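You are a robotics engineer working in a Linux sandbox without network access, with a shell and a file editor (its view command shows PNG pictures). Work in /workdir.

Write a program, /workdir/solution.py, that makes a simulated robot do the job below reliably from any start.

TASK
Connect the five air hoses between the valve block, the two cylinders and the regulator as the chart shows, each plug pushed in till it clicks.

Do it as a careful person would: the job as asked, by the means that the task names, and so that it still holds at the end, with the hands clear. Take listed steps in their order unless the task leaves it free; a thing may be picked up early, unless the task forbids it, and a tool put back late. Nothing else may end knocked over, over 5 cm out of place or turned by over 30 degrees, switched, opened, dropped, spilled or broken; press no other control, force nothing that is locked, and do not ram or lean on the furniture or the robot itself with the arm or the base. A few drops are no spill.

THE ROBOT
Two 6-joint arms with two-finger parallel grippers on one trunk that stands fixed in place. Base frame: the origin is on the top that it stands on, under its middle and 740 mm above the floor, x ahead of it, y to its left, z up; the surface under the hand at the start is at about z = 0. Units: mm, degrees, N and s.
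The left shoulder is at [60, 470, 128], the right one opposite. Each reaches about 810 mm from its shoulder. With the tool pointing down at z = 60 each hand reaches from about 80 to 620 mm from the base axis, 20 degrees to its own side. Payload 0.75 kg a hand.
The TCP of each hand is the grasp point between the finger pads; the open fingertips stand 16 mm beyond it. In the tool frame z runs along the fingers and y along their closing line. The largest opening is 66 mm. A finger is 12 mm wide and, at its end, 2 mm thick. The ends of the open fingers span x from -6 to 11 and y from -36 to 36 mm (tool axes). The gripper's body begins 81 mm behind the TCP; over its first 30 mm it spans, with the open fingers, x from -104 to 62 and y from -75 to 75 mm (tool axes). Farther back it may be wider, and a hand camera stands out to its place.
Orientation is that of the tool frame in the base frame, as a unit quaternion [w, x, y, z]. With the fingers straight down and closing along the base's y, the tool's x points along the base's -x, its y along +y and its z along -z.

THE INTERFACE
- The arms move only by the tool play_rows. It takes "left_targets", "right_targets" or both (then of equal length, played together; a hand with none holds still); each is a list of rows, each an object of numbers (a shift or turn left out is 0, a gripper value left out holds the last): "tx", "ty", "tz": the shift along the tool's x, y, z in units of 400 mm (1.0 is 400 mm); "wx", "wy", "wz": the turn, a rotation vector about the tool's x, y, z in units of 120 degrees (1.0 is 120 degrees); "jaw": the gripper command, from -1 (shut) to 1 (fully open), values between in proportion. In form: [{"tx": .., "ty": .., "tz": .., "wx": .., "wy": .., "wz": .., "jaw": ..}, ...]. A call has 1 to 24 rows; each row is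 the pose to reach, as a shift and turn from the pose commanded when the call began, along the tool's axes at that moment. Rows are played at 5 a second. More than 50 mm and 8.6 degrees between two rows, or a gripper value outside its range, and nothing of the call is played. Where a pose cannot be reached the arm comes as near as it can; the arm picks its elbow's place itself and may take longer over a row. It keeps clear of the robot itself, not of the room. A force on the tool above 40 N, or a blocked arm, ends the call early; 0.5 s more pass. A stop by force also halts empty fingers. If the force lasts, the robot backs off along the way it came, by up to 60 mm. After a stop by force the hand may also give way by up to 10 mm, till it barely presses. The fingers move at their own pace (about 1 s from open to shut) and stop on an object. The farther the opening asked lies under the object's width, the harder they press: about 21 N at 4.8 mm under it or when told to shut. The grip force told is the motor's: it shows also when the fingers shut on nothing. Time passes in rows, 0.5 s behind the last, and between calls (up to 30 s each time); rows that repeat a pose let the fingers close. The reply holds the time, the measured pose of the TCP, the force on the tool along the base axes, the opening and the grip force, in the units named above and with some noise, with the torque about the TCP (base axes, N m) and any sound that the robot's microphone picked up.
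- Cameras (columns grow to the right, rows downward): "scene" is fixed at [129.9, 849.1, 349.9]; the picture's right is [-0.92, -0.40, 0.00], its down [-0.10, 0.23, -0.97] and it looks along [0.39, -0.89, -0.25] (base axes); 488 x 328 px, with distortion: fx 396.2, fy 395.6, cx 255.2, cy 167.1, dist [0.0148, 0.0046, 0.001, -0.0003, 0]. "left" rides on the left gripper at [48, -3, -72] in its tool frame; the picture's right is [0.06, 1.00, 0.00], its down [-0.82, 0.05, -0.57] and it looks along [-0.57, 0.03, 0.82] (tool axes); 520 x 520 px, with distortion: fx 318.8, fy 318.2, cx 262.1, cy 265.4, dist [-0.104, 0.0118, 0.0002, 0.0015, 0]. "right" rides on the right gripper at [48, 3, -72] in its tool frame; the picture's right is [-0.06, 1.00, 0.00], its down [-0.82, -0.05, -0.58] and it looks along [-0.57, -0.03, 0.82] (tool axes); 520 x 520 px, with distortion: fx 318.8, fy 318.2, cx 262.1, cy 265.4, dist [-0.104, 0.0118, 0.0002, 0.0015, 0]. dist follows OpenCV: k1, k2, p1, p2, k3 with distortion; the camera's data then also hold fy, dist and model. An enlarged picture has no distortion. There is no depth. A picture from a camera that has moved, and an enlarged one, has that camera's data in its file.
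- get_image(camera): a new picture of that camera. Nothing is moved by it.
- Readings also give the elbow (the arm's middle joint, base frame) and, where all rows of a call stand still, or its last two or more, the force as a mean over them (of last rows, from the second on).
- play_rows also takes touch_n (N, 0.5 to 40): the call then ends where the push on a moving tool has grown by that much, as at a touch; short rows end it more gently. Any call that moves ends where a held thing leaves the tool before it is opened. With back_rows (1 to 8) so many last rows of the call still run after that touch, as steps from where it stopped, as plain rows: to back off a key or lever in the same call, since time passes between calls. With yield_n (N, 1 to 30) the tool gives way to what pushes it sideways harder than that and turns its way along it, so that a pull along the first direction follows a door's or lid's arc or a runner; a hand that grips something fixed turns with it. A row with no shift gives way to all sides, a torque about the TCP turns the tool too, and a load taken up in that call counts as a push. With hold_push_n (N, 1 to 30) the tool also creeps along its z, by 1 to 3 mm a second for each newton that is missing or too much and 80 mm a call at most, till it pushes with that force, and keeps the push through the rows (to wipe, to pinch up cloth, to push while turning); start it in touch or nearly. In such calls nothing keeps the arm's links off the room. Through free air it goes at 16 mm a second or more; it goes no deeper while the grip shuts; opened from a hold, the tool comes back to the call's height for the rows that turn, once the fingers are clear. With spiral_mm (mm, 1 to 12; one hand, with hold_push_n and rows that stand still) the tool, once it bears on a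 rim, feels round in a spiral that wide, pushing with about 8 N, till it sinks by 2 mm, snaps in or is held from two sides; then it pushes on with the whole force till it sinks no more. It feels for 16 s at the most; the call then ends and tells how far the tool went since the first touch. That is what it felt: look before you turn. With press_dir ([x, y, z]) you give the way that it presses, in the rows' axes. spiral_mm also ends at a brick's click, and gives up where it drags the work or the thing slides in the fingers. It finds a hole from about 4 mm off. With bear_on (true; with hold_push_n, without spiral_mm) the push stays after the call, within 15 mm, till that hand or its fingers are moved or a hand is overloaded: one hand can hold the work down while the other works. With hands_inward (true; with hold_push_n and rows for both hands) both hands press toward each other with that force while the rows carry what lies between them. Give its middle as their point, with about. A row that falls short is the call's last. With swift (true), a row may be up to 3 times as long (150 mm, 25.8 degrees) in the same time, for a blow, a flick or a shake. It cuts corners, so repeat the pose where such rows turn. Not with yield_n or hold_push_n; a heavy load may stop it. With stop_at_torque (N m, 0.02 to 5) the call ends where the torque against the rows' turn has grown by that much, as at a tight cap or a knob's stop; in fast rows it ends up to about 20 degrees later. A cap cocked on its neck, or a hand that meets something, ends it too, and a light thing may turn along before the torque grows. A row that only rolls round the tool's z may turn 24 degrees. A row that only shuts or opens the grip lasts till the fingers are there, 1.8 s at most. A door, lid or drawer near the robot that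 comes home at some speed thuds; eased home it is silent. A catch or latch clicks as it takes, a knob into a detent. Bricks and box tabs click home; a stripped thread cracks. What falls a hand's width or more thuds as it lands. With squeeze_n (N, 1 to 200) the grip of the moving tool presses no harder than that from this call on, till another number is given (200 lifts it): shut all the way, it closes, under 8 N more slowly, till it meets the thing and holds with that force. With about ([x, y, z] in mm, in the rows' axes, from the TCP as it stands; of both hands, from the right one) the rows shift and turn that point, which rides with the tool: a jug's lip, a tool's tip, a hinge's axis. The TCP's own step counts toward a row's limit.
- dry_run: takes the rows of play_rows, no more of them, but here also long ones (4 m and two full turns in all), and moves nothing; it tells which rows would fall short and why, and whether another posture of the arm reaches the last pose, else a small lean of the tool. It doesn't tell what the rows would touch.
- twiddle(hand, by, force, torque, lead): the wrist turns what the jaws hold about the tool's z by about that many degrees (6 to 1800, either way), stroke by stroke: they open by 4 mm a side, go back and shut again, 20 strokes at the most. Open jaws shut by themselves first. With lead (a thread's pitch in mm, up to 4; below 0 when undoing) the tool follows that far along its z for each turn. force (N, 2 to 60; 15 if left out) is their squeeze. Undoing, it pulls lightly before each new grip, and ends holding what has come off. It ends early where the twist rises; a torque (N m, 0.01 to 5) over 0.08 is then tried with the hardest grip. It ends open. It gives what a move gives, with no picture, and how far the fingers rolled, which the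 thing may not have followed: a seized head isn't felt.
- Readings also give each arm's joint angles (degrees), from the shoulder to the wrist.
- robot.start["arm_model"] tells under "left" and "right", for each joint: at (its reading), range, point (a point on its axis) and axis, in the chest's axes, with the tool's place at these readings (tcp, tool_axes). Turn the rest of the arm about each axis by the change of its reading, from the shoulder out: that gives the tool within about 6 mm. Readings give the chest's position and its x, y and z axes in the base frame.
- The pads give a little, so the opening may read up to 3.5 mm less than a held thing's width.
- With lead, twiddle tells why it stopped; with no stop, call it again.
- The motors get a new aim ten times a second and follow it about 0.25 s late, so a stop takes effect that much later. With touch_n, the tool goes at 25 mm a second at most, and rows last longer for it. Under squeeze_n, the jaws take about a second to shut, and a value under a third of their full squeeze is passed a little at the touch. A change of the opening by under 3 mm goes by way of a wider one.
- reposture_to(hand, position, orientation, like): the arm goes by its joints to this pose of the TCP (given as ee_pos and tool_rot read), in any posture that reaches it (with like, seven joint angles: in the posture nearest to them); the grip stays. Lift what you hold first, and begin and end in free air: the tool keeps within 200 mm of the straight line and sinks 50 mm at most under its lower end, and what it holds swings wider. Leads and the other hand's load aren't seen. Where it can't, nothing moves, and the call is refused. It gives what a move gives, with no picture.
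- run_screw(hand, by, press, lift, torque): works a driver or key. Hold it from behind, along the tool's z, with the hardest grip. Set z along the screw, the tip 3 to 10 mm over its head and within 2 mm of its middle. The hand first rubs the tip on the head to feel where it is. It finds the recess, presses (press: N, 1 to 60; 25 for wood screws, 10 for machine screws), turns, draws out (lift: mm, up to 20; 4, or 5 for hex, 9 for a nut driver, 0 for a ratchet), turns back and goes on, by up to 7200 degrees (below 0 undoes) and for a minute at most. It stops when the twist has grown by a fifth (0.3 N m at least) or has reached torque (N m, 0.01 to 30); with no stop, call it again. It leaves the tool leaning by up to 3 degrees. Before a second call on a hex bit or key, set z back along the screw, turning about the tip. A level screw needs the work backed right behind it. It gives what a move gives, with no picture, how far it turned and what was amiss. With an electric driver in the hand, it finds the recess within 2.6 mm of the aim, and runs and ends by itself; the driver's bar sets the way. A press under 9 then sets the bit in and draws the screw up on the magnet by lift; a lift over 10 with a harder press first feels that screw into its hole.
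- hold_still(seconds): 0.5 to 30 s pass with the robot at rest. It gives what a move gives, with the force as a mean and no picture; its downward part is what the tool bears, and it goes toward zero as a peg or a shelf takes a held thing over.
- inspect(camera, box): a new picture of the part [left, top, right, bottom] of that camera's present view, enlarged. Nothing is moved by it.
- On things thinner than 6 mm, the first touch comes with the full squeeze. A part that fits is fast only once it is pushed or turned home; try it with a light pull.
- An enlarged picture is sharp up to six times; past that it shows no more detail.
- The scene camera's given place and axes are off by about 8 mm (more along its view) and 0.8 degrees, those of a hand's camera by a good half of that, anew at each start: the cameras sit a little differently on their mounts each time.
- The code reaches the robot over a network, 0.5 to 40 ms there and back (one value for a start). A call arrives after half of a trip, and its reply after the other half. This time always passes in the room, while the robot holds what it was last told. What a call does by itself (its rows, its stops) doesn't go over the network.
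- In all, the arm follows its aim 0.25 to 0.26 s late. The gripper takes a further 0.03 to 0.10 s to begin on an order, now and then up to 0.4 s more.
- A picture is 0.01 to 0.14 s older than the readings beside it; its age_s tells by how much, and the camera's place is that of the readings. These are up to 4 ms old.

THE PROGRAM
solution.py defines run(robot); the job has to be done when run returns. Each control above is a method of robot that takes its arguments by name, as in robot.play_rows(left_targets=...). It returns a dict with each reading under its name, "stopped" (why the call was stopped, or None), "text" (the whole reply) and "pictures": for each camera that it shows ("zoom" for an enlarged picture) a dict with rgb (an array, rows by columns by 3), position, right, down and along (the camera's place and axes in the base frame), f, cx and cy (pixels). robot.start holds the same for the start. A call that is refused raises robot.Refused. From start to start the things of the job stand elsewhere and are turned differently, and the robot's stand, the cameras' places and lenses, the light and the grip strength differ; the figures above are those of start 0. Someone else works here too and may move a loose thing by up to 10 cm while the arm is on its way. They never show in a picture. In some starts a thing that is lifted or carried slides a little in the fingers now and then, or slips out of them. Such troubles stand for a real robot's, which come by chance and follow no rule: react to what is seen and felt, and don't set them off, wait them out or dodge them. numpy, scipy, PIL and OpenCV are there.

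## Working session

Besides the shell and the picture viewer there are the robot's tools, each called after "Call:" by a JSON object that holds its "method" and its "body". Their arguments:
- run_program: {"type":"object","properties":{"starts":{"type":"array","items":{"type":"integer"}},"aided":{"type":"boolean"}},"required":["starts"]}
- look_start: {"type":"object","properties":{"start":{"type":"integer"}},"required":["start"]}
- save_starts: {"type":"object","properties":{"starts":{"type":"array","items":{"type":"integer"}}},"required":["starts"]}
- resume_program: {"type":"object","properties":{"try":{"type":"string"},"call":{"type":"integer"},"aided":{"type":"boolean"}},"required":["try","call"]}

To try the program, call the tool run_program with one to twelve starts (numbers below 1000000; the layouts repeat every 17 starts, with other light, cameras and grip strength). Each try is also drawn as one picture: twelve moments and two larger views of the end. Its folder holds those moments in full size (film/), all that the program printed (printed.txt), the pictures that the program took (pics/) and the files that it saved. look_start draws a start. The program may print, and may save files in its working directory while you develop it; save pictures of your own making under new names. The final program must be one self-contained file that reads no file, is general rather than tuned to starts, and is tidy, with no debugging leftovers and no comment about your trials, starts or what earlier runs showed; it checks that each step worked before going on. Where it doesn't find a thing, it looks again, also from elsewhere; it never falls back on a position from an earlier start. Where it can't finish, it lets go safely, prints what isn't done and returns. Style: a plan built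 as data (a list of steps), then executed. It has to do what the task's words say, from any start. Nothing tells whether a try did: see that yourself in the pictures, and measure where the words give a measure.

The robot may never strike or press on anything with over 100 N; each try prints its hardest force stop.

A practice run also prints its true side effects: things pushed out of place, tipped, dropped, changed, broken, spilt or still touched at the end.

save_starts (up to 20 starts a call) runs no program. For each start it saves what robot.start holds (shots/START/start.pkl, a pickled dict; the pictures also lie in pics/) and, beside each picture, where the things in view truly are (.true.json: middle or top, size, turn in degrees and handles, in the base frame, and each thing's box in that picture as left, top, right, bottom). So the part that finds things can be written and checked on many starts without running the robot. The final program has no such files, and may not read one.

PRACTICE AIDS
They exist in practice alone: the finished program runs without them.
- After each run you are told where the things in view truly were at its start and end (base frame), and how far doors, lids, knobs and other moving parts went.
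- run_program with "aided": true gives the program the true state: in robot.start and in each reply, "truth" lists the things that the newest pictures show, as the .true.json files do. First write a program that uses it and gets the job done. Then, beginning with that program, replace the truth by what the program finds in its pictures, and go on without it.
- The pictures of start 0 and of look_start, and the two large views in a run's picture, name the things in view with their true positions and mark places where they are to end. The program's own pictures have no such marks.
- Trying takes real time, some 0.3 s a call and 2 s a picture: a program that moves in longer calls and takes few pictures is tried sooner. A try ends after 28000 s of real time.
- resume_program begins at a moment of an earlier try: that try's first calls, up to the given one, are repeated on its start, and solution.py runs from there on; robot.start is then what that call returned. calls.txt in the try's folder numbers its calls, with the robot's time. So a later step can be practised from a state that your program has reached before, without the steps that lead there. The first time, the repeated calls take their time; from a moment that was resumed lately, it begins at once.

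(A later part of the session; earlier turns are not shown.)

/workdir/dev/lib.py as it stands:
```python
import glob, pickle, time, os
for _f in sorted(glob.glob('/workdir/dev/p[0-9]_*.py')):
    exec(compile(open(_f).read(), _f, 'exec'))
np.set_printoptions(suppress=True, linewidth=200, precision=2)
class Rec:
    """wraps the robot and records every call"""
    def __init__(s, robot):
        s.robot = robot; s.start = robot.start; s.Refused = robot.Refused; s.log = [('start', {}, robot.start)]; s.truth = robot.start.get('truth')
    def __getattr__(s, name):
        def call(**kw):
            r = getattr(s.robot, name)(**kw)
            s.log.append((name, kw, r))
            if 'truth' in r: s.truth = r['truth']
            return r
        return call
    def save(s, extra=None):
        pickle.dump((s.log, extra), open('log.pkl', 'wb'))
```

```bash
cd /workdir; cat dev/p6_job.py
```

```text
# ---------------------------------------------------------------- the job

# Views for the calibration, as the left arm takes them: distance from the ports, y, z, yaw, pitch, roll.
SURVEY = [(165, 300, 130, 0, 15, 0), (125, 240, 85, -25, 30, 10), (145, 180, 150, 15, 5, 0),
          (120, 140, 80, 20, 30, -10), (175, 90, 120, 0, 20, -25), (115, 40, 80, -15, 30, -10),
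          (175, 20, 85, 15, 30, 5), (125, 100, 110, -30, 25, 15)]
# What the opening may read with nothing but the wanted part between the fingers.
WIDTHS = {"sleeve": (14.0, 17.3), "ferrule": (2.0, 17.3), "hose": (2.0, 9.0)}
ATTEMPTS = 5  # for one port, before the next has its turn
ROUNDS = 6
TIME_ALLOWED = 3000.0  # seconds

Find = namedtuple("Find", "plug sure sights")  # a loose plug, whether it was clearly seen, and close sights of it


class Job:
    def __init__(self, robot):
        self.arms = [Arm(robot, side) for side in SIDES]
        self.calibration = Calibration({arm.side: arm.kinematics for arm in self.arms})
        self.bench = Bench(self.calibration)
        self.expected = {}  # where to look first for each hose's loose plugs
        self.failed = []  # places where a grasp came to nothing
        self.moved = dict.fromkeys(CHART, 0)  # how often a hose's next plug was laid elsewhere
        self.checked = set()  # ports seen to be connected since a hand last touched anything

    def in_time(self):
        return max(arm.time for arm in self.arms) < TIME_ALLOWED

    def heard_pop(self):
        """Whether a plug was heard to come out since the last check began."""
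        return any("pop" in arm.heard for arm in self.arms)

    def done(self):
        return len(self.checked) == len(PORT_ROW) and not self.heard_pop()

    def use(self, arm):
        for other in self.arms:
            if other is not arm:
                other.park()
        return arm

    def go_to_view(self, spot, distance, yaw=0.0):
        """Brings a hand over a spot; gives its arm, or None if neither reaches."""
        views = [(plan_view(arm, self.bench, spot, distance, yaw), arm) for arm in self.arms]
        _, choice = cheapest((cost + 1.5 * arm.parked, (arm, pose)) for (cost, pose), arm in views)
        if choice is None:
            return None
        arm, pose = choice
        try:
            self.recover()
            self.use(arm).travel(pose)
        except Setback as setback:
            print(f"A view is left out: {setback}")
            return None
        return arm

    # ---- finding the bench

    def distance_to_ports(self, arm):
        """Roughly how far ahead the ports are, seen from a safe height."""
        places = []
        for x, y, z, pitch in [(290, 150, 170, 25), (290, 40, 170, 25), (310, 260, 150, 25), (330, 100, 140, 15),
                               (250, 100, 200, 10), (340, 60, 170, 35)]:
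            arm.travel(Pose(np.array([x, arm.sign * y, z], float), tool_axes(0, pitch)))
            view = arm.look()
            places += [hole_place(view, hole) for hole in find_holes(view.rgb)]
            if len(places) >= 5:
                return np.median(places, axis=0)[0]
        raise Setback("the ports are not in sight")

    def calibrate(self):
        views = {arm.side: [] for arm in self.arms}
        for shift in (-30, 25, -85):
            for arm in self.arms:
                ahead = self.distance_to_ports(self.use(arm))
                for distance, y, z, yaw, pitch, roll in SURVEY:
                    pose = Pose(np.array([ahead - distance, arm.sign * y + shift, z]),
                                tool_axes(arm.sign * yaw, pitch, arm.sign * roll))
                    if arm.strain(pose) < np.inf:
                        arm.travel(pose)
                        views[arm.side].append(arm.look())
            if self.calibration.begin(views) > 0.7:
                for arm in self.arms:
                    arm.eye = Eye(views[arm.side])
                return
        raise Setback("the ports seen do not make up the bench")

    # ---- planning

    def survey(self):
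        """Sights of the whole table from high up."""
        spots = self.bench.place([(-235, y, 0) for y in range(300, -401, -140)])
        arms = (self.go_to_view(spot, 215.0) for spot in spots[::1 if self.arms[1].parked else -1])
        return [arm.see() for arm in arms if arm is not None]

    def crossings(self, colours):
        """For each pair (upper, lower) of loose hoses, how far ahead they cross that way."""
        sights, hoses, ahead = self.survey(), [], {}
        for colour in colours:
            plugs = [plug for plug, _, _ in best_apart([lead for sight in sights for lead in self.leads(sight, colour)])[:2]]
            hoses += [(colour, trace_from(sights, plug, 0.55 * HOSE_LENGTH, 25.0)[0]) for plug in plugs]
            if plugs:
                self.expected[colour] = np.mean([plug.p for plug in plugs], axis=0)
        for upper, lower, place in find_crossings(sights, hoses):
            ahead[upper, lower] = max(ahead.get((upper, lower), 0.0), place[0])
        return ahead

    def plan(self):
        """The steps that are left. A hose that lies on another near its plugs comes before that one."""
        waiting = [colour for colour in CHART if self.bench.open_ports(colour)]
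        loose = [colour for colour in waiting if len(self.bench.open_ports(colour)) == 2]
        ahead, steps = self.crossings(loose) if len(loose) > 1 else {}, []
        while waiting:
            colour = min(waiting, key=lambda lower: sum(ahead.get((upper, lower), 0) > ahead.get((lower, upper), 0)
                                                        for upper in waiting))
            waiting.remove(colour)
            steps += [(Job.connect, port) for port in CHART[colour] if port != LAST_PORT]
        return steps + [(Job.connect, LAST_PORT), (Job.check,), (Job.clear_hands,)]

    # ---- finding plugs

    def leads(self, sight, colour):
        """What looks like a loose plug in a sight: (plug, how sure, view)."""
        for port in self.bench.connected & set(CHART[colour]):
            seated = self.bench.seated(colour, port)
            paint_over(sight.likeness[colour], sight.view, seated.p + FERRULE_END * seated.axis,
                       seated.p + (SLEEVE_HALF + 1) * seated.axis, SLEEVE_RADIUS + 1.5, np.nan)
        return [(plug, sureness, sight.view) for plug, sureness in find_plugs(sight, colour, self.bench)]

    def scan(self, colour):
        """Yields sights of the table, outward from where a hose's loose plugs are expected."""
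        middle = np.mean([self.bench.port(port) for port in CHART[colour]], axis=0) - self.bench.inward * 90
        cells = self.bench.place([(x, y, LYING_HEIGHT) for x in range(-370, 0, 30) for y in range(-570, 451, 30)])
        unseen, yaw = cells[self.bench.may_lie(cells)], (0.0, 30.0, -30.0)[len(self.failed) % 3]
        while len(unseen) and self.in_time():
            spot = unseen[np.linalg.norm(unseen - self.expected.get(colour, middle), axis=1).argmin()]
            unseen = unseen[np.linalg.norm(unseen - spot, axis=1) > 45]
            arm = self.go_to_view(spot, 150.0, yaw)
            if arm is not None:
                sight = arm.see()
                corners = sight.view.project(unseen[:, None] + 25 * direction(np.arange(0.0, 360, 90), 0.0))
                unseen = unseen[np.isnan(sample(sight.unseen, corners)).any(1) | (sight.view.depth(unseen) > 340)]
                yield sight

    def examine(self, plug, view):
        """Looks closely, from three places, at what seems to be a plug."""
        arm = self.go_to_view(plug.p - 15 * plug.axis, 105.0, np.clip(yaw_of(plug.axis), -30, 30))
        if arm is None:
            return None
        middle, sights = arm.target, []
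        for shift in ((0, 26, 0), (0, -26, 0), (45, 0, 15)):
            pose = shifted(middle, middle.R @ shift)
            arm.move(pose if arm.strain(pose) < np.inf and self.bench.clears(pose, 8) else middle, rest=1)
            sights.append(arm.see())
        near = [lead for lead in self.leads(sights[0], plug.colour) + self.leads(sights[2], plug.colour)
                if np.linalg.norm(lead[0].p[:2] - plug.p[:2]) < 35]
        fits = [locate_plug(sights, view, seen) for seen, _, view in best_apart(near)[:2] + [(plug, 0.0, view)]]
        best, sureness = max(fits, key=lambda fit: fit[1] - np.linalg.norm(fit[0].p[:2] - plug.p[:2]) / 100)
        sure = sureness > 0.45 and self.bench.has_room_for(best) and self.bench.gap(best.p) > 3
        return Find(best if sure else plug, sure, sights)

    def follow(self, colour):
        """Follows a hose from its connected plug to the other end."""
        sights = self.survey()
        for port in self.bench.connected & set(CHART[colour]):
            hose, _ = trace_from(sights, self.bench.seated(colour, port), HOSE_LENGTH)
            if len(hose) * TRACE_STEP > 0.7 * HOSE_LENGTH:
                end = Plug(colour, hose[-3], unit(hose[-3] - hose[-8]))
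                return self.examine(end, min((sight.view for sight in sights), key=lambda view: abs(view.pose.p[1] - end.p[1])))
        return None

    def search(self, colour, port):
        """Finds the loose plug for a port: of two, the one on that port's side."""
        wanted = len(self.bench.open_ports(colour))
        leftward = np.sign(2 * PORT_ROW[port] - sum(PORT_ROW[end] for end in CHART[colour]))
        leads, rejected, patience = [], [], 3
        for count, sight in enumerate(self.scan(colour)):
            leads = best_apart([lead for lead in leads + self.leads(sight, colour)
                                if all(np.linalg.norm(lead[0].p - place) > 12 for place in rejected)])
            patience -= bool(leads)
            if len(leads) >= wanted and (wanted == 1 or leads[1][1] > 0.5) or leads and patience < 0:
                for plug, _, view in sorted(leads[:wanted], key=lambda lead: 60 * self.failures_near(lead[0].p, 30)
                                            - leftward * self.bench.local(lead[0].p)[1]):
                    find = self.examine(plug, view)
                    if find and find.sure:
                        return find
                    rejected.append(plug.p)
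            find = self.follow(colour) if count == 3 and wanted == 1 else None
            if find:
                return find
        self.failed.append(self.bench.port(port))
        raise Setback(f"no loose {colour} plug is in sight")

    def failures_near(self, place, distance):
        return sum(np.linalg.norm(place - other) < distance for other in self.failed)

    # ---- handling plugs

    def choose_grasp(self, find, hose, port, clutter):
        """The best grasp: on the sleeve to connect the plug, or farther back to lay it elsewhere first."""
        options = []
        for hold in holds_along(find.plug if find.sure else None, hose):
            extra = crowding(clutter, hold) + 4 * self.failures_near(hold.p, 9)
            if hold.kind != "sleeve":
                extra += 2.5 + 2 * self.moved[find.plug.colour] + abs(hold.behind - 35) / 30
            for arm in self.arms:
                cost, pose = plan_grasp(arm, self.bench, hold)
                if pose is not None and hold.kind == "sleeve":
                    cost += plan_insertion(arm, self.bench, in_tool(pose, find.plug), port)[0]
                options.append((cost + extra + 0.3 * arm.parked, Grasp(arm, hold, pose)))
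        _, grasp = cheapest(options)
        if grasp is None:
            self.failed.append(find.plug.p)
            raise Setback(f"no arm can take the {find.plug.colour} plug")
        return grasp

    def aim_grasp(self, grasp, plug):
        """Looks again from over the grasp; gives the grasp, set right, and what it is to hold."""
        arm, hold, pose = grasp
        self.use(arm).travel(backed(pose, HOVER))
        sight = arm.see()
        shifts = np.outer(np.linspace(-5, 5, 21), unit(np.cross(UP, hold.axis)))
        points = hold.p + shifts[:, None] + np.outer(np.linspace(-14, 14, 15), hold.axis)
        showing = np.nan_to_num(sample(sight.odds[plug.colour], sight.view.project(points))).mean(1)
        if showing.max() < -0.2:
            raise Setback(f"the {plug.colour} hose is not where it was seen")
        if hold.kind == "hose":
            shift = shifts[(showing - np.linalg.norm(shifts, axis=1) / 30).argmax()]
        else:
            seen, (sureness,) = confirm_plug([sight], plug, near_plug(plug, 0.5, 0.02))
            shift = (seen.p - plug.p) * (sureness > 0.5)
        held = Plug(plug.colour, (plug.p if hold.kind == "sleeve" else hold.p) + shift, hold.axis)
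        return Grasp(arm, hold._replace(p=hold.p + shift), shifted(pose, shift * [1, 1, 0])), held

    def close_on(self, grasp, held):
        """Comes down with the fingers shut, so that they part the hoses above, and then takes hold."""
        arm, hold, pose = grasp
        self.checked.clear()
        arm.grip(2.0)
        arm.move(backed(pose, 45), step=12)
        free = arm.creep(backed(pose, 21), 12, 2.5) < 7
        if free:
            arm.grip(OPENING[hold.kind])
        if not free or arm.creep(pose, 7, 1.2) > 4.5:
            arm.relax()
            arm.move(backed(arm.target, HOVER), step=10)
            raise Setback(f"something keeps the fingers from the {held.colour} plug")
        arm.held = in_tool(arm.pose, held)
        arm.grip(0, rows=2)
        if not WIDTHS[hold.kind][0] < arm.width < WIDTHS[hold.kind][1]:
            self.let_go(arm)
            raise Setback(f"the fingers did not close on the {held.colour} {hold.kind} alone")

    def lift(self, arm, covered):
        """Draws a plug out from under other hoses and the ports, and lifts it."""
        plug, pose = in_room(arm.target, arm.held), arm.target
        out = -50.0 * covered * unit(plug.axis * [1, 1, 0])
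        back = out - self.bench.inward * max(self.bench.local(plug.p + out)[0] + PLUG_TIP + 45, 0.0)
        arm.move(shifted(pose, 4 * UP), shifted(pose, out + 5 * UP), shifted(pose, back + 10 * UP),
                 shifted(pose, back + max(75 - plug.p[2], 20) * UP), step=12)

    def lay_down(self, arm, place, clearance):
        _, roll = plan_holding(arm, self.bench, arm.held, place, 12)
        try:
            if roll is not None:
                pose = holding(arm.held, place, roll)
                over = shifted(pose, UP * max(arm.target.p[2] - pose.p[2], clearance))
                arm.move(shifted(arm.target, UP * (over.p[2] - arm.target.p[2])), over, pose, step=10, rest=1)
        finally:
            self.expected[place.colour] = in_room(arm.pose, arm.held).p
            self.let_go(arm)

    def let_go(self, arm):
        arm.held = None
        arm.grip(max(arm.width + 11, OPENING["hose"]), rows=2)
        arm.move(backed(arm.target, 30), step=10)
        arm.move(raised(arm.target))
        arm.grip(FULL_OPENING)

    def measure_held(self, arm):
        """Updates where the plug sits in the fingers; gives how far its tip has shifted there."""
        view = arm.look((150, 130, 370, 350))
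        plug, share = find_held_plug(view, arm.eye, in_room(view.tool, arm.held))
        if share < 0.5 or not WIDTHS["sleeve"][0] < arm.width < WIDTHS["sleeve"][1]:
            raise Setback(f"the {arm.held.colour} plug is not well held")
        before, arm.held = arm.held, in_tool(view.tool, plug)
        return np.linalg.norm(arm.held.p - before.p + PLUG_TIP * (arm.held.axis - before.axis))

    def at_port(self, arm, port, depth, roll, offset=0.0):
        return shifted(holding(arm.held, self.bench.seated(arm.held.colour, port, depth), roll), offset)

    def depth_in(self, arm, port):
        plug = in_room(arm.pose, arm.held)
        return (plug.p + PLUG_TIP * plug.axis - self.bench.port(port)) @ self.bench.inward

    def line_up(self, arm, port):
        """Brings the held plug in front of a port and looks at both; gives the roll to hold it at."""
        for _ in range(3):
            _, roll = plan_insertion(arm, self.bench, arm.held, port)
            if roll is None:
                raise Setback(f"the plug sits too askew in the fingers for port {port}")
            pose = self.at_port(arm, port, -28.0, roll)
            if np.linalg.norm(pose.p - arm.target.p) > 30:
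                arm.move(shifted(pose, 30 * UP - 14 * self.bench.inward), step=20)
            arm.move(pose, step=8, rest=1)
            view = arm.look()
            if self.calibration.match(arm.side, view, find_holes(view.rgb), 3.0):
                self.calibration.fit()
            if self.measure_held(arm) < 4.0:
                break
        return roll

    def press(self, arm, port, roll, offset, force):
        pose = self.at_port(arm, port, min(self.depth_in(arm, port) + 2.0, HOME_DEPTH + 2), roll, offset)
        arm.push(pose, in_room(arm.pose, arm.held).p, force * self.bench.inward)

    def push_home(self, arm, port, roll, offset=0.0):
        """Pushes ever harder, and once more after the click; tells whether there was one."""
        since = len(arm.heard)

        def clicked():
            return any(sound in arm.heard[since:] for sound in ("snap", "click"))

        for force in (6.0, 12.0, 17.0, 22.0, 27.0, 31.0, 34.0):
            self.press(arm, port, roll, offset, force)
            if clicked():
                self.press(arm, port, roll, offset, 12.0)
                break
            if force > 10 and not 3.5 < self.depth_in(arm, port) < HOME_DEPTH + 6:  # on the rim, or past the port
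                break
        return clicked()

    def insert(self, arm, port):
        inward, sideways = self.bench.inward, np.cross(UP, self.bench.inward)
        for offset in (0 * UP, 0 * UP, 1.8 * UP, -1.8 * UP, 1.8 * sideways, -1.8 * sideways):
            roll = self.line_up(arm, port)
            if arm.creep(self.at_port(arm, port, -3.0, roll, offset), 6.3, 0.8) > 3.0:
                raise Setback(f"something holds the hand back from port {port}")
            arm.creep(self.at_port(arm, port, 4.0, roll, offset), 3.6, 1.0, inward)
            if self.push_home(arm, port, roll, offset):
                self.bench.connected.add(port)
                arm.relax()
                self.let_go(arm)
                return
            arm.move(self.at_port(arm, port, -20.0, roll, offset), step=4)
        raise Setback(f"the plug does not click into port {port}")

    def recover(self):
        """Lays down what a hand may still hold, clear of the ports, and opens both hands."""
        for arm in self.arms:
            if arm.held is not None and arm.width > 2.5:
                plug = in_room(arm.pose, arm.held)
                spot = plug.p - self.bench.inward * max(self.bench.local(plug.p)[0] + 80, 0.0)
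                self.lay_down(arm, Plug(plug.colour, np.r_[spot[:2], LYING_HEIGHT + 2], unit(plug.axis * [1, 1, 0])), 5.0)
            elif arm.jaw < 1:
                self.let_go(arm)

    def connect_next(self, colour, port):
        """Connects a plug to a port, or lays it where it can be taken better."""
        find = self.search(colour, port)
        self.expected[colour] = find.plug.p
        hose, _ = trace_from(find.sights, find.plug, 150.0)
        clutter = Clutter(find.sights, find.plug, hose)
        grasp = self.choose_grasp(find, hose, port, clutter)
        self.failed.append(grasp.hold.p)
        grasp, held = self.aim_grasp(grasp, find.plug)
        self.close_on(grasp, held)
        if grasp.hold.kind == "sleeve":
            self.lift(grasp.arm, lies_under(clutter, find.plug))
            self.insert(grasp.arm, port)
            self.failed.clear()
            self.moved[colour] = 0
            self.expect_beside(colour, port)
            print(f"The {colour} plug clicked into port {port}.")
        else:
            place = plan_clear_place(grasp.arm, self.bench, grasp.hold, port, clutter, 45.0 + 20 * min(self.moved[colour], 3))
            if place is None:
                raise Setback(f"there is no better place for the {colour} plug")
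            self.moved[colour] += 1
            self.lay_down(grasp.arm, place, 12.0)
            self.failed.pop()

    def expect_beside(self, colour, port):
        """A hose drags its other plug along to somewhere beside the port."""
        other = self.bench.port(next(end for end in CHART[colour] if end != port))
        self.expected[colour] = self.bench.port(port) + 75 * unit(other - self.bench.port(port)) - 65 * self.bench.inward

    def connect(self, port):
        colour = colour_of(port)
        for _ in range(ATTEMPTS):
            try:
                self.recover()
                if self.heard_pop():
                    self.check()
                if port in self.bench.connected or not self.in_time():
                    return
                self.connect_next(colour, port)
            except Setback as setback:
                print(f"Setback with the {colour} hose: {setback}")

    # ---- checking

    def seated_depth(self, colour, port):
        """How deep the hose's plug is seen to be in a port, by the best of some views; None if it is not there."""
        depths = []
        for yaw in (0.0, 40.0, -40.0):
            arm = self.go_to_view(self.bench.seated(colour, port).p, 70.0, yaw)
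            if arm is not None:
                depth, sureness = find_seated_plug(arm.see(), colour, self.bench.port(port), self.bench.inward)
                depths += [depth] * int(sureness > 0.45)
            if max(depths, default=0.0) > LATCHED_DEPTH:
                break
        return max(depths, default=None)

    def reseat(self, plug, port):
        """Takes a plug that sticks out of its port and pushes it home."""
        self.bench.connected.remove(port)
        hold = holds_along(plug, [])[0]
        _, grasp = cheapest((cost, Grasp(arm, hold, pose)) for arm in self.arms
                            for cost, pose in [plan_grasp(arm, self.bench, hold)])
        self.bench.connected.add(port)
        if grasp is None:
            raise Setback(f"the plug in port {port} gives no grasp")
        arm = self.use(grasp.arm)
        arm.travel(backed(grasp.pose, HOVER))
        self.close_on(grasp, plug)
        self.push_home(arm, port, 0.0)
        arm.relax()
        self.let_go(arm)

    def check(self):
        """Looks at each connected port; a plug that is not home is pushed in or counts as loose."""
        self.recover()
        if self.heard_pop():
            self.checked.clear()
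        for arm in self.arms:
            arm.heard = ""
        for port in PORT_ROW:
            if port in self.bench.connected - self.checked:
                colour = colour_of(port)
                depth = self.seated_depth(colour, port)
                if depth is not None and depth > LATCHED_DEPTH:
                    self.checked.add(port)
                    continue
                print(f"The {colour} plug is not home in port {port}.")
                if depth is None:
                    self.bench.connected.remove(port)
                    self.expected[colour] = self.bench.port(port) - 50 * self.bench.inward
                else:
                    self.reseat(self.bench.seated(colour, port, depth), port)

    def clear_hands(self):
        self.recover()
        for arm in self.arms:
            arm.park()

    def report(self):
        missing = [f"{colour} to {port}" for colour in CHART for port in CHART[colour] if port not in self.checked]
        print("Not done: " + ", ".join(missing) + "." if missing else "All five hoses are connected.")


def execute(job, steps):
    """Carries out (method, arguments...) steps; tells whether all went without a setback."""
    smooth = True
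    for step, *arguments in steps:
        try:
            step(job, *arguments)
        except (Setback, np.linalg.LinAlgError) as setback:
            print(f"Setback: {setback}")
            smooth = False
    return smooth


def run(robot):
    job = Job(robot)
    try:
        if any(execute(job, [(Job.calibrate,)]) for _ in range(2)):
            for _ in range(ROUNDS):
                if job.in_time() and not job.done():
                    execute(job, job.plan())
    finally:
        execute(job, [(Job.clear_hands,), (Job.report,)])
```

```bash
cd /workdir; cat dev/tracer.py; cat dev/tr.sh
```

```text
"""development wrapper: runs the job with tracing"""
import sys, traceback, functools
sys.path.insert(0,'/workdir/dev')
import lib
from lib import *
LIMIT=2000; T0=time.time()
class Rec2:
    def __init__(s, robot):
        s.robot=robot; s.start=robot.start; s.Refused=robot.Refused; s.n=0; s.truth=robot.start.get('truth'); s.events=[]; s.last=robot.start; s.pics={}
    def __getattr__(s,name):
        def call(**kw):
            if len(s.pics)>520 or s.n>LIMIT or time.time()-T0>2400: raise RuntimeError('development limit')
            r=getattr(s.robot,name)(**kw); s.n+=1
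            if 'truth' in r and r.get('pictures'): s.truth=r['truth']
            if name=='play_rows':
                s.last=r
                extra=[l for l in r['text'].split('\n') if l.strip() and not l.startswith(('left_','right_','chest','time_s','truth'))]
                s.events.append((s.n,kw,extra,{k:v for k,v in r.items() if k.startswith(('left_','right_'))}))
                if r.get('heard') or r.get('stopped'): print(f'      [{s.n}] heard',r.get('heard'),'stopped',r.get('stopped'))
                for l in extra:
                    if 'joints allow' not in l and 'so far' not in l and not l.startswith(('heard','stopped')): print(f'+ [{s.n}]NOTE',l[:150])
            if name in('get_image','inspect'):
                p=list(r['pictures'].values())[0]
                s.pics[s.n]=dict({k:v for k,v in p.items() if k!='rgb'},png=cv2.imencode('.png',p['rgb'])[1],side=kw['camera'],truth=r.get('truth'))
            return r
        return call
R=None; JOB=None
def f1(v): return np.round(np.asarray(v,float),1).tolist()
def tplug(col,p):
    T=[t for t in (R.truth or []) if t['name']==col+' hose plug']
    if not T: return ''
    t=min(T,key=lambda t:np.linalg.norm(t['centre']-p)); return f"true {t['centre']} {wrap(t['yaw']+90):.0f} tilt {t['tilt']}"
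def fp(p): return f"{p.colour} {f1(p.p)} {f1(angles_of(p.axis))}"
def wrapm(cls,name,after,before=None):
    f=getattr(cls,name)
    @functools.wraps(f)
    def g(*a,**k):
        if before: before(*a,**k)
        r=f(*a,**k); after(r,*a,**k); return r
    setattr(cls,name,g)
def st(a):
    t=a.target; return f"err {f1(a.pose.p-t.p)} {f1(np.degrees(to_rotvec(a.pose.R@t.R.T)))} F {f1(R.last[a.side+'_force'])} w {a.width}"
def look_after(v,a,box=None):
    v.n=R.n; R.pics[R.n].update(error=a.kinematics.error.copy(),bench=None if JOB.calibration.bench is None else JOB.calibration.bench.copy(),held=None if a.held is None else tuple(a.held))
wrapm(Arm,'look',look_after)
wrapm(Calibration,'begin',lambda r,c,v:print('calib share',round(r,2),c.bench,{s:(len(c.sightings[s]),len(v[s])) for s in v},*[f1(k.error) for k in c.kinematics.values()]))
wrapm(Job,'distance_to_ports',lambda r,j,a:print('  ahead',a.side,round(r)))
def piv(r,j,s,col):
    n=s.view.n; R.pics[n].setdefault('found',[]).extend((tuple(p),x) for p,x,_ in r)
    print(f'  [{n}] view',' | '.join(f"{fp(p)} {x:.2f}" for p,x,_ in r))
wrapm(Job,'leads',piv)
def tp(p):
    T=[t for t in (R.truth or []) if t['name']==p.colour+' hose plug']
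    if not T: return ''
    t=min(T,key=lambda t:np.linalg.norm(t['centre']-p.p)); d=np.linalg.norm(t['centre']-p.p)
    return f" TRUE {t['centre']} {t['yaw']+90} {t['tilt']}" if d>9 else ''
def f0(v): return ','.join(f'{x:.0f}' for x in v)
wrapm(Job,'examine',lambda r,j,p,v:print(f'#[{R.n}] {p.colour[:3]} '+('no view' if r is None else f"{f0(r.plug.p)} {f0(angles_of(r.plug.axis))}{'' if r.sure else ' UNSURE'}{tp(r.plug)}")))
wrapm(Job,'follow',lambda r,j,c:print('+ followed' if r else '+ follow failed'))
wrapm(Job,'plan',lambda r,j:print('#plan',*[s[1] for s in r if len(s)>1]))
wrapm(Job,'lift',lambda r,j,a,c:c and print('+ ~'))
wrapm(Arm,'reset_aim',lambda r,a:print(f'+ [{R.n}]RESET {f0(a.pose.p-a.target.p)}'))
wrapm(Job,'crossings',lambda r,j,c:print('#cross',*[f'{u[:3]}>{l[:3]}@{x:.0f}' for (u,l),x in r.items()]))
def cg(r,j,find,hose,port,cl):
    H=holds_along(find.plug if find.sure else None,hose); print('  crowd',[(round(h.behind),round(crowding(cl,h),1)) for h in H[:7]],'hose z',f0(hose[::4,2]))
    print(f'+ >{port} {r.arm.side[0].upper()} {r.hold.kind}{r.hold.behind:.0f} c{crowding(cl,r.hold):.1f} p{np.degrees(np.arcsin(np.hypot(*r.pose.R[:2,2]))):.0f}')
wrapm(Job,'choose_grasp',cg)
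wrapm(Job,'aim_grasp',lambda r,j,g,p:print(f'  aimed shift {f1(r[0].hold.p-g.hold.p)}'))
wrapm(Job,'lay_down',lambda r,j,a,p,c:print(f'+ [{R.n}] laid down {f0(p.p[:2])}'))
_fs=lib.find_seated_plug
def fs(sight,col,port,inw):
    d,s=_fs(sight,col,port,inw); p=Plug(col,port+inw*(d-PLUG_TIP),inw); R.pics[sight.view.n]['found']=[(tuple(p),s)]
    print('#' if s<.55 or d<11.9 else ' ',f'[{R.n}] seated {col} depth {d:.1f} share {s:.2f}',tplug(col,p.p)); return d,s
lib.find_seated_plug=fs
def grip_b(a,o,rows=1):
    if o==0: print(f'  [{R.n}] before shut',st(a),'z',f1(a.pose.p[2]))
wrapm(Arm,'grip',lambda r,a,o,rows=1:o==0 and print(f'  [{R.n}] shut',st(a),R.last[a.side+'_finger_force']),grip_b)
_fh=lib.find_held_plug
def fh(view,like,guess):
    p,s=_fh(view,like,guess); h=in_tool(view.tool,p); g=in_tool(view.tool,guess); R.pics[view.n]['found']=[(tuple(p),s)]; R.pics[view.n]['colour']=p.colour
    print(f'  [{R.n}] held {f1(h.p)} {np.degrees(np.arctan2(h.axis[2],-h.axis[0])):.1f} was {f1(g.p)} {np.degrees(np.arctan2(g.axis[2],-g.axis[0])):.1f} share {s:.2f} room {fp(p)}',tplug(p.colour,p.p)); return p,s
lib.find_held_plug=fh
wrapm(Job,'press',lambda r,j,a,p,ro,o,F:print(f'    [{R.n}] press {F} depth {j.depth_in(a,p):.1f}',st(a)))
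ERR=[]
wrapm(Arm,'send',lambda r,a,aims:ERR.append(f1(a.pose.p-a.target.p)))
wrapm(Arm,'creep',lambda r,a,*k:print(f'    [{R.n}] crept',*ERR,'bias',f1(np.degrees(a.bias))),lambda *a:ERR.clear())
_mv=Arm.move
def mv(a,*p,**k):
    _mv(a,*p,**k)
    if sys._getframe(1).f_code.co_name=='travel':
        e=a.pose.p-a.target.p; d=np.degrees(np.linalg.norm(to_rotvec(a.pose.R@a.target.R.T)))
        print('+' if np.linalg.norm(e)>10 or d>2.2 else ' ',f'[{R.n}]travel{a.side[0]} {f0(e)}/{d:.1f}')
Arm.move=mv
wrapm(Job,'line_up',lambda r,j,a,p:print(f'  lined up {p} roll {r} elbow {np.degrees(a.q[2]):.0f} bench',j.calibration.bench))
_init=Job.__init__
def init(s,robot):
    global JOB; _init(s,robot); JOB=s
Job.__init__=init
def run(robot):
    global R
    R=Rec2(robot); t=time.process_time()
    out=sys.stdout; sys.stdout=open('trace.txt','w')
    try: lib.run(R)
    except Exception: traceback.print_exc(file=sys.stdout); traceback.print_exc(file=out)
    finally:
        sys.stdout.close(); sys.stdout=out; T=open('trace.txt').read()
        print(T.strip().split('\n')[-1][:200],'| setbacks',T.count('Setback'),'tugs',T.count('laid down'),'line-ups',T.count('lined up'),'pops',T.count('heard pop'))
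        tab={a.side:(a.eye.table,a.eye.fingers) for a in JOB.arms if a.eye}
        pickle.dump((robot.start,R.pics,tab),open('log.pkl','wb'))
        pickle.dump(R.events,open('events.pkl','wb'))
        print('calls',R.n,'pics',len(R.pics),'time',R.last['time_s'],'cpu',round(time.process_time()-t))
#!/bin/bash
# compact trace; plain successes are shortened
for d in "$@"; do echo "== $d"; python3 - /workdir/runs/$d/trace.txt <<'P'
import sys,re
out=['']
for l in open(sys.argv[1]):
    l=l.rstrip()
    m=re.match(r'\s+\[(\d+)\] press ([\d.]+) depth ([-\d.]+)',l)
    if m:
        if float(m[2])==12 and not out[-1].endswith('SNAP') and float(m[3])<4: out[-1]+=f' RIM{m[3]}'
        if float(m[2])>=31: out[-1]+=f' {float(m[2]):.0f}:{m[3]}'
        continue
    m=re.match(r'\s+\[(\d+)\] heard (\w+) stopped (.*)',l)
    if m: out[-1]+=('' if m[2]=='snap' and m[3]=='None' else f' [{m[1]}]{m[2].upper()}')+('' if m[3]=='None' else ' STOP '+m[3][:90]); continue
    m=re.match(r'\s+\[(\d+)\] shut .* w ([\d.]+)',l)
    if m: out[-1]+='' if 14.8<float(m[2])<16.2 else f' w{m[2]}'; continue
    m=re.match(r'\s+\[(\d+)\] held (\[.*?\]) ([-\d.]+) was .* share ([\d.]+)',l)
    if m: out[-1]+='' if 22<float(m[3])<38 and float(m[4])>.68 else f' [{m[1]}]held{m[3]}/s{m[4]}'; continue
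    if 'clicked' in l: out[-1]+=' OK'; continue
    if "so far" in l or "]travel" in l and not re.search(r"[,\s-]\d\d\b[,/]",l): continue
    if l.startswith('+'): out[-1]+=l[1:].replace('sleeve0 c0.0 p30','').replace('sleeve0','s'); continue
    if l.startswith(' '): continue
    if l.startswith('calib'): l=l[:40]
    if l.startswith('Setback with'): out[-1]+=' !'+l.split(': ',1)[1][:70]; continue
    out.append(l.lstrip('#')[:150])
ok=re.compile(r'^\[\d+\] \w+ [-\d,]+ [-\d,]+ >(\w+) ([LR]) (s c[01].\d p(25|26|30|31|35))? ?(31:1[345].\d )?OK$')
line=''
for l in out[1:]:
    m=ok.match(l)
    if m: line+=f'{m[1]}{m[2].lower()} '; continue
    print(line+l); line=''
P
done
```

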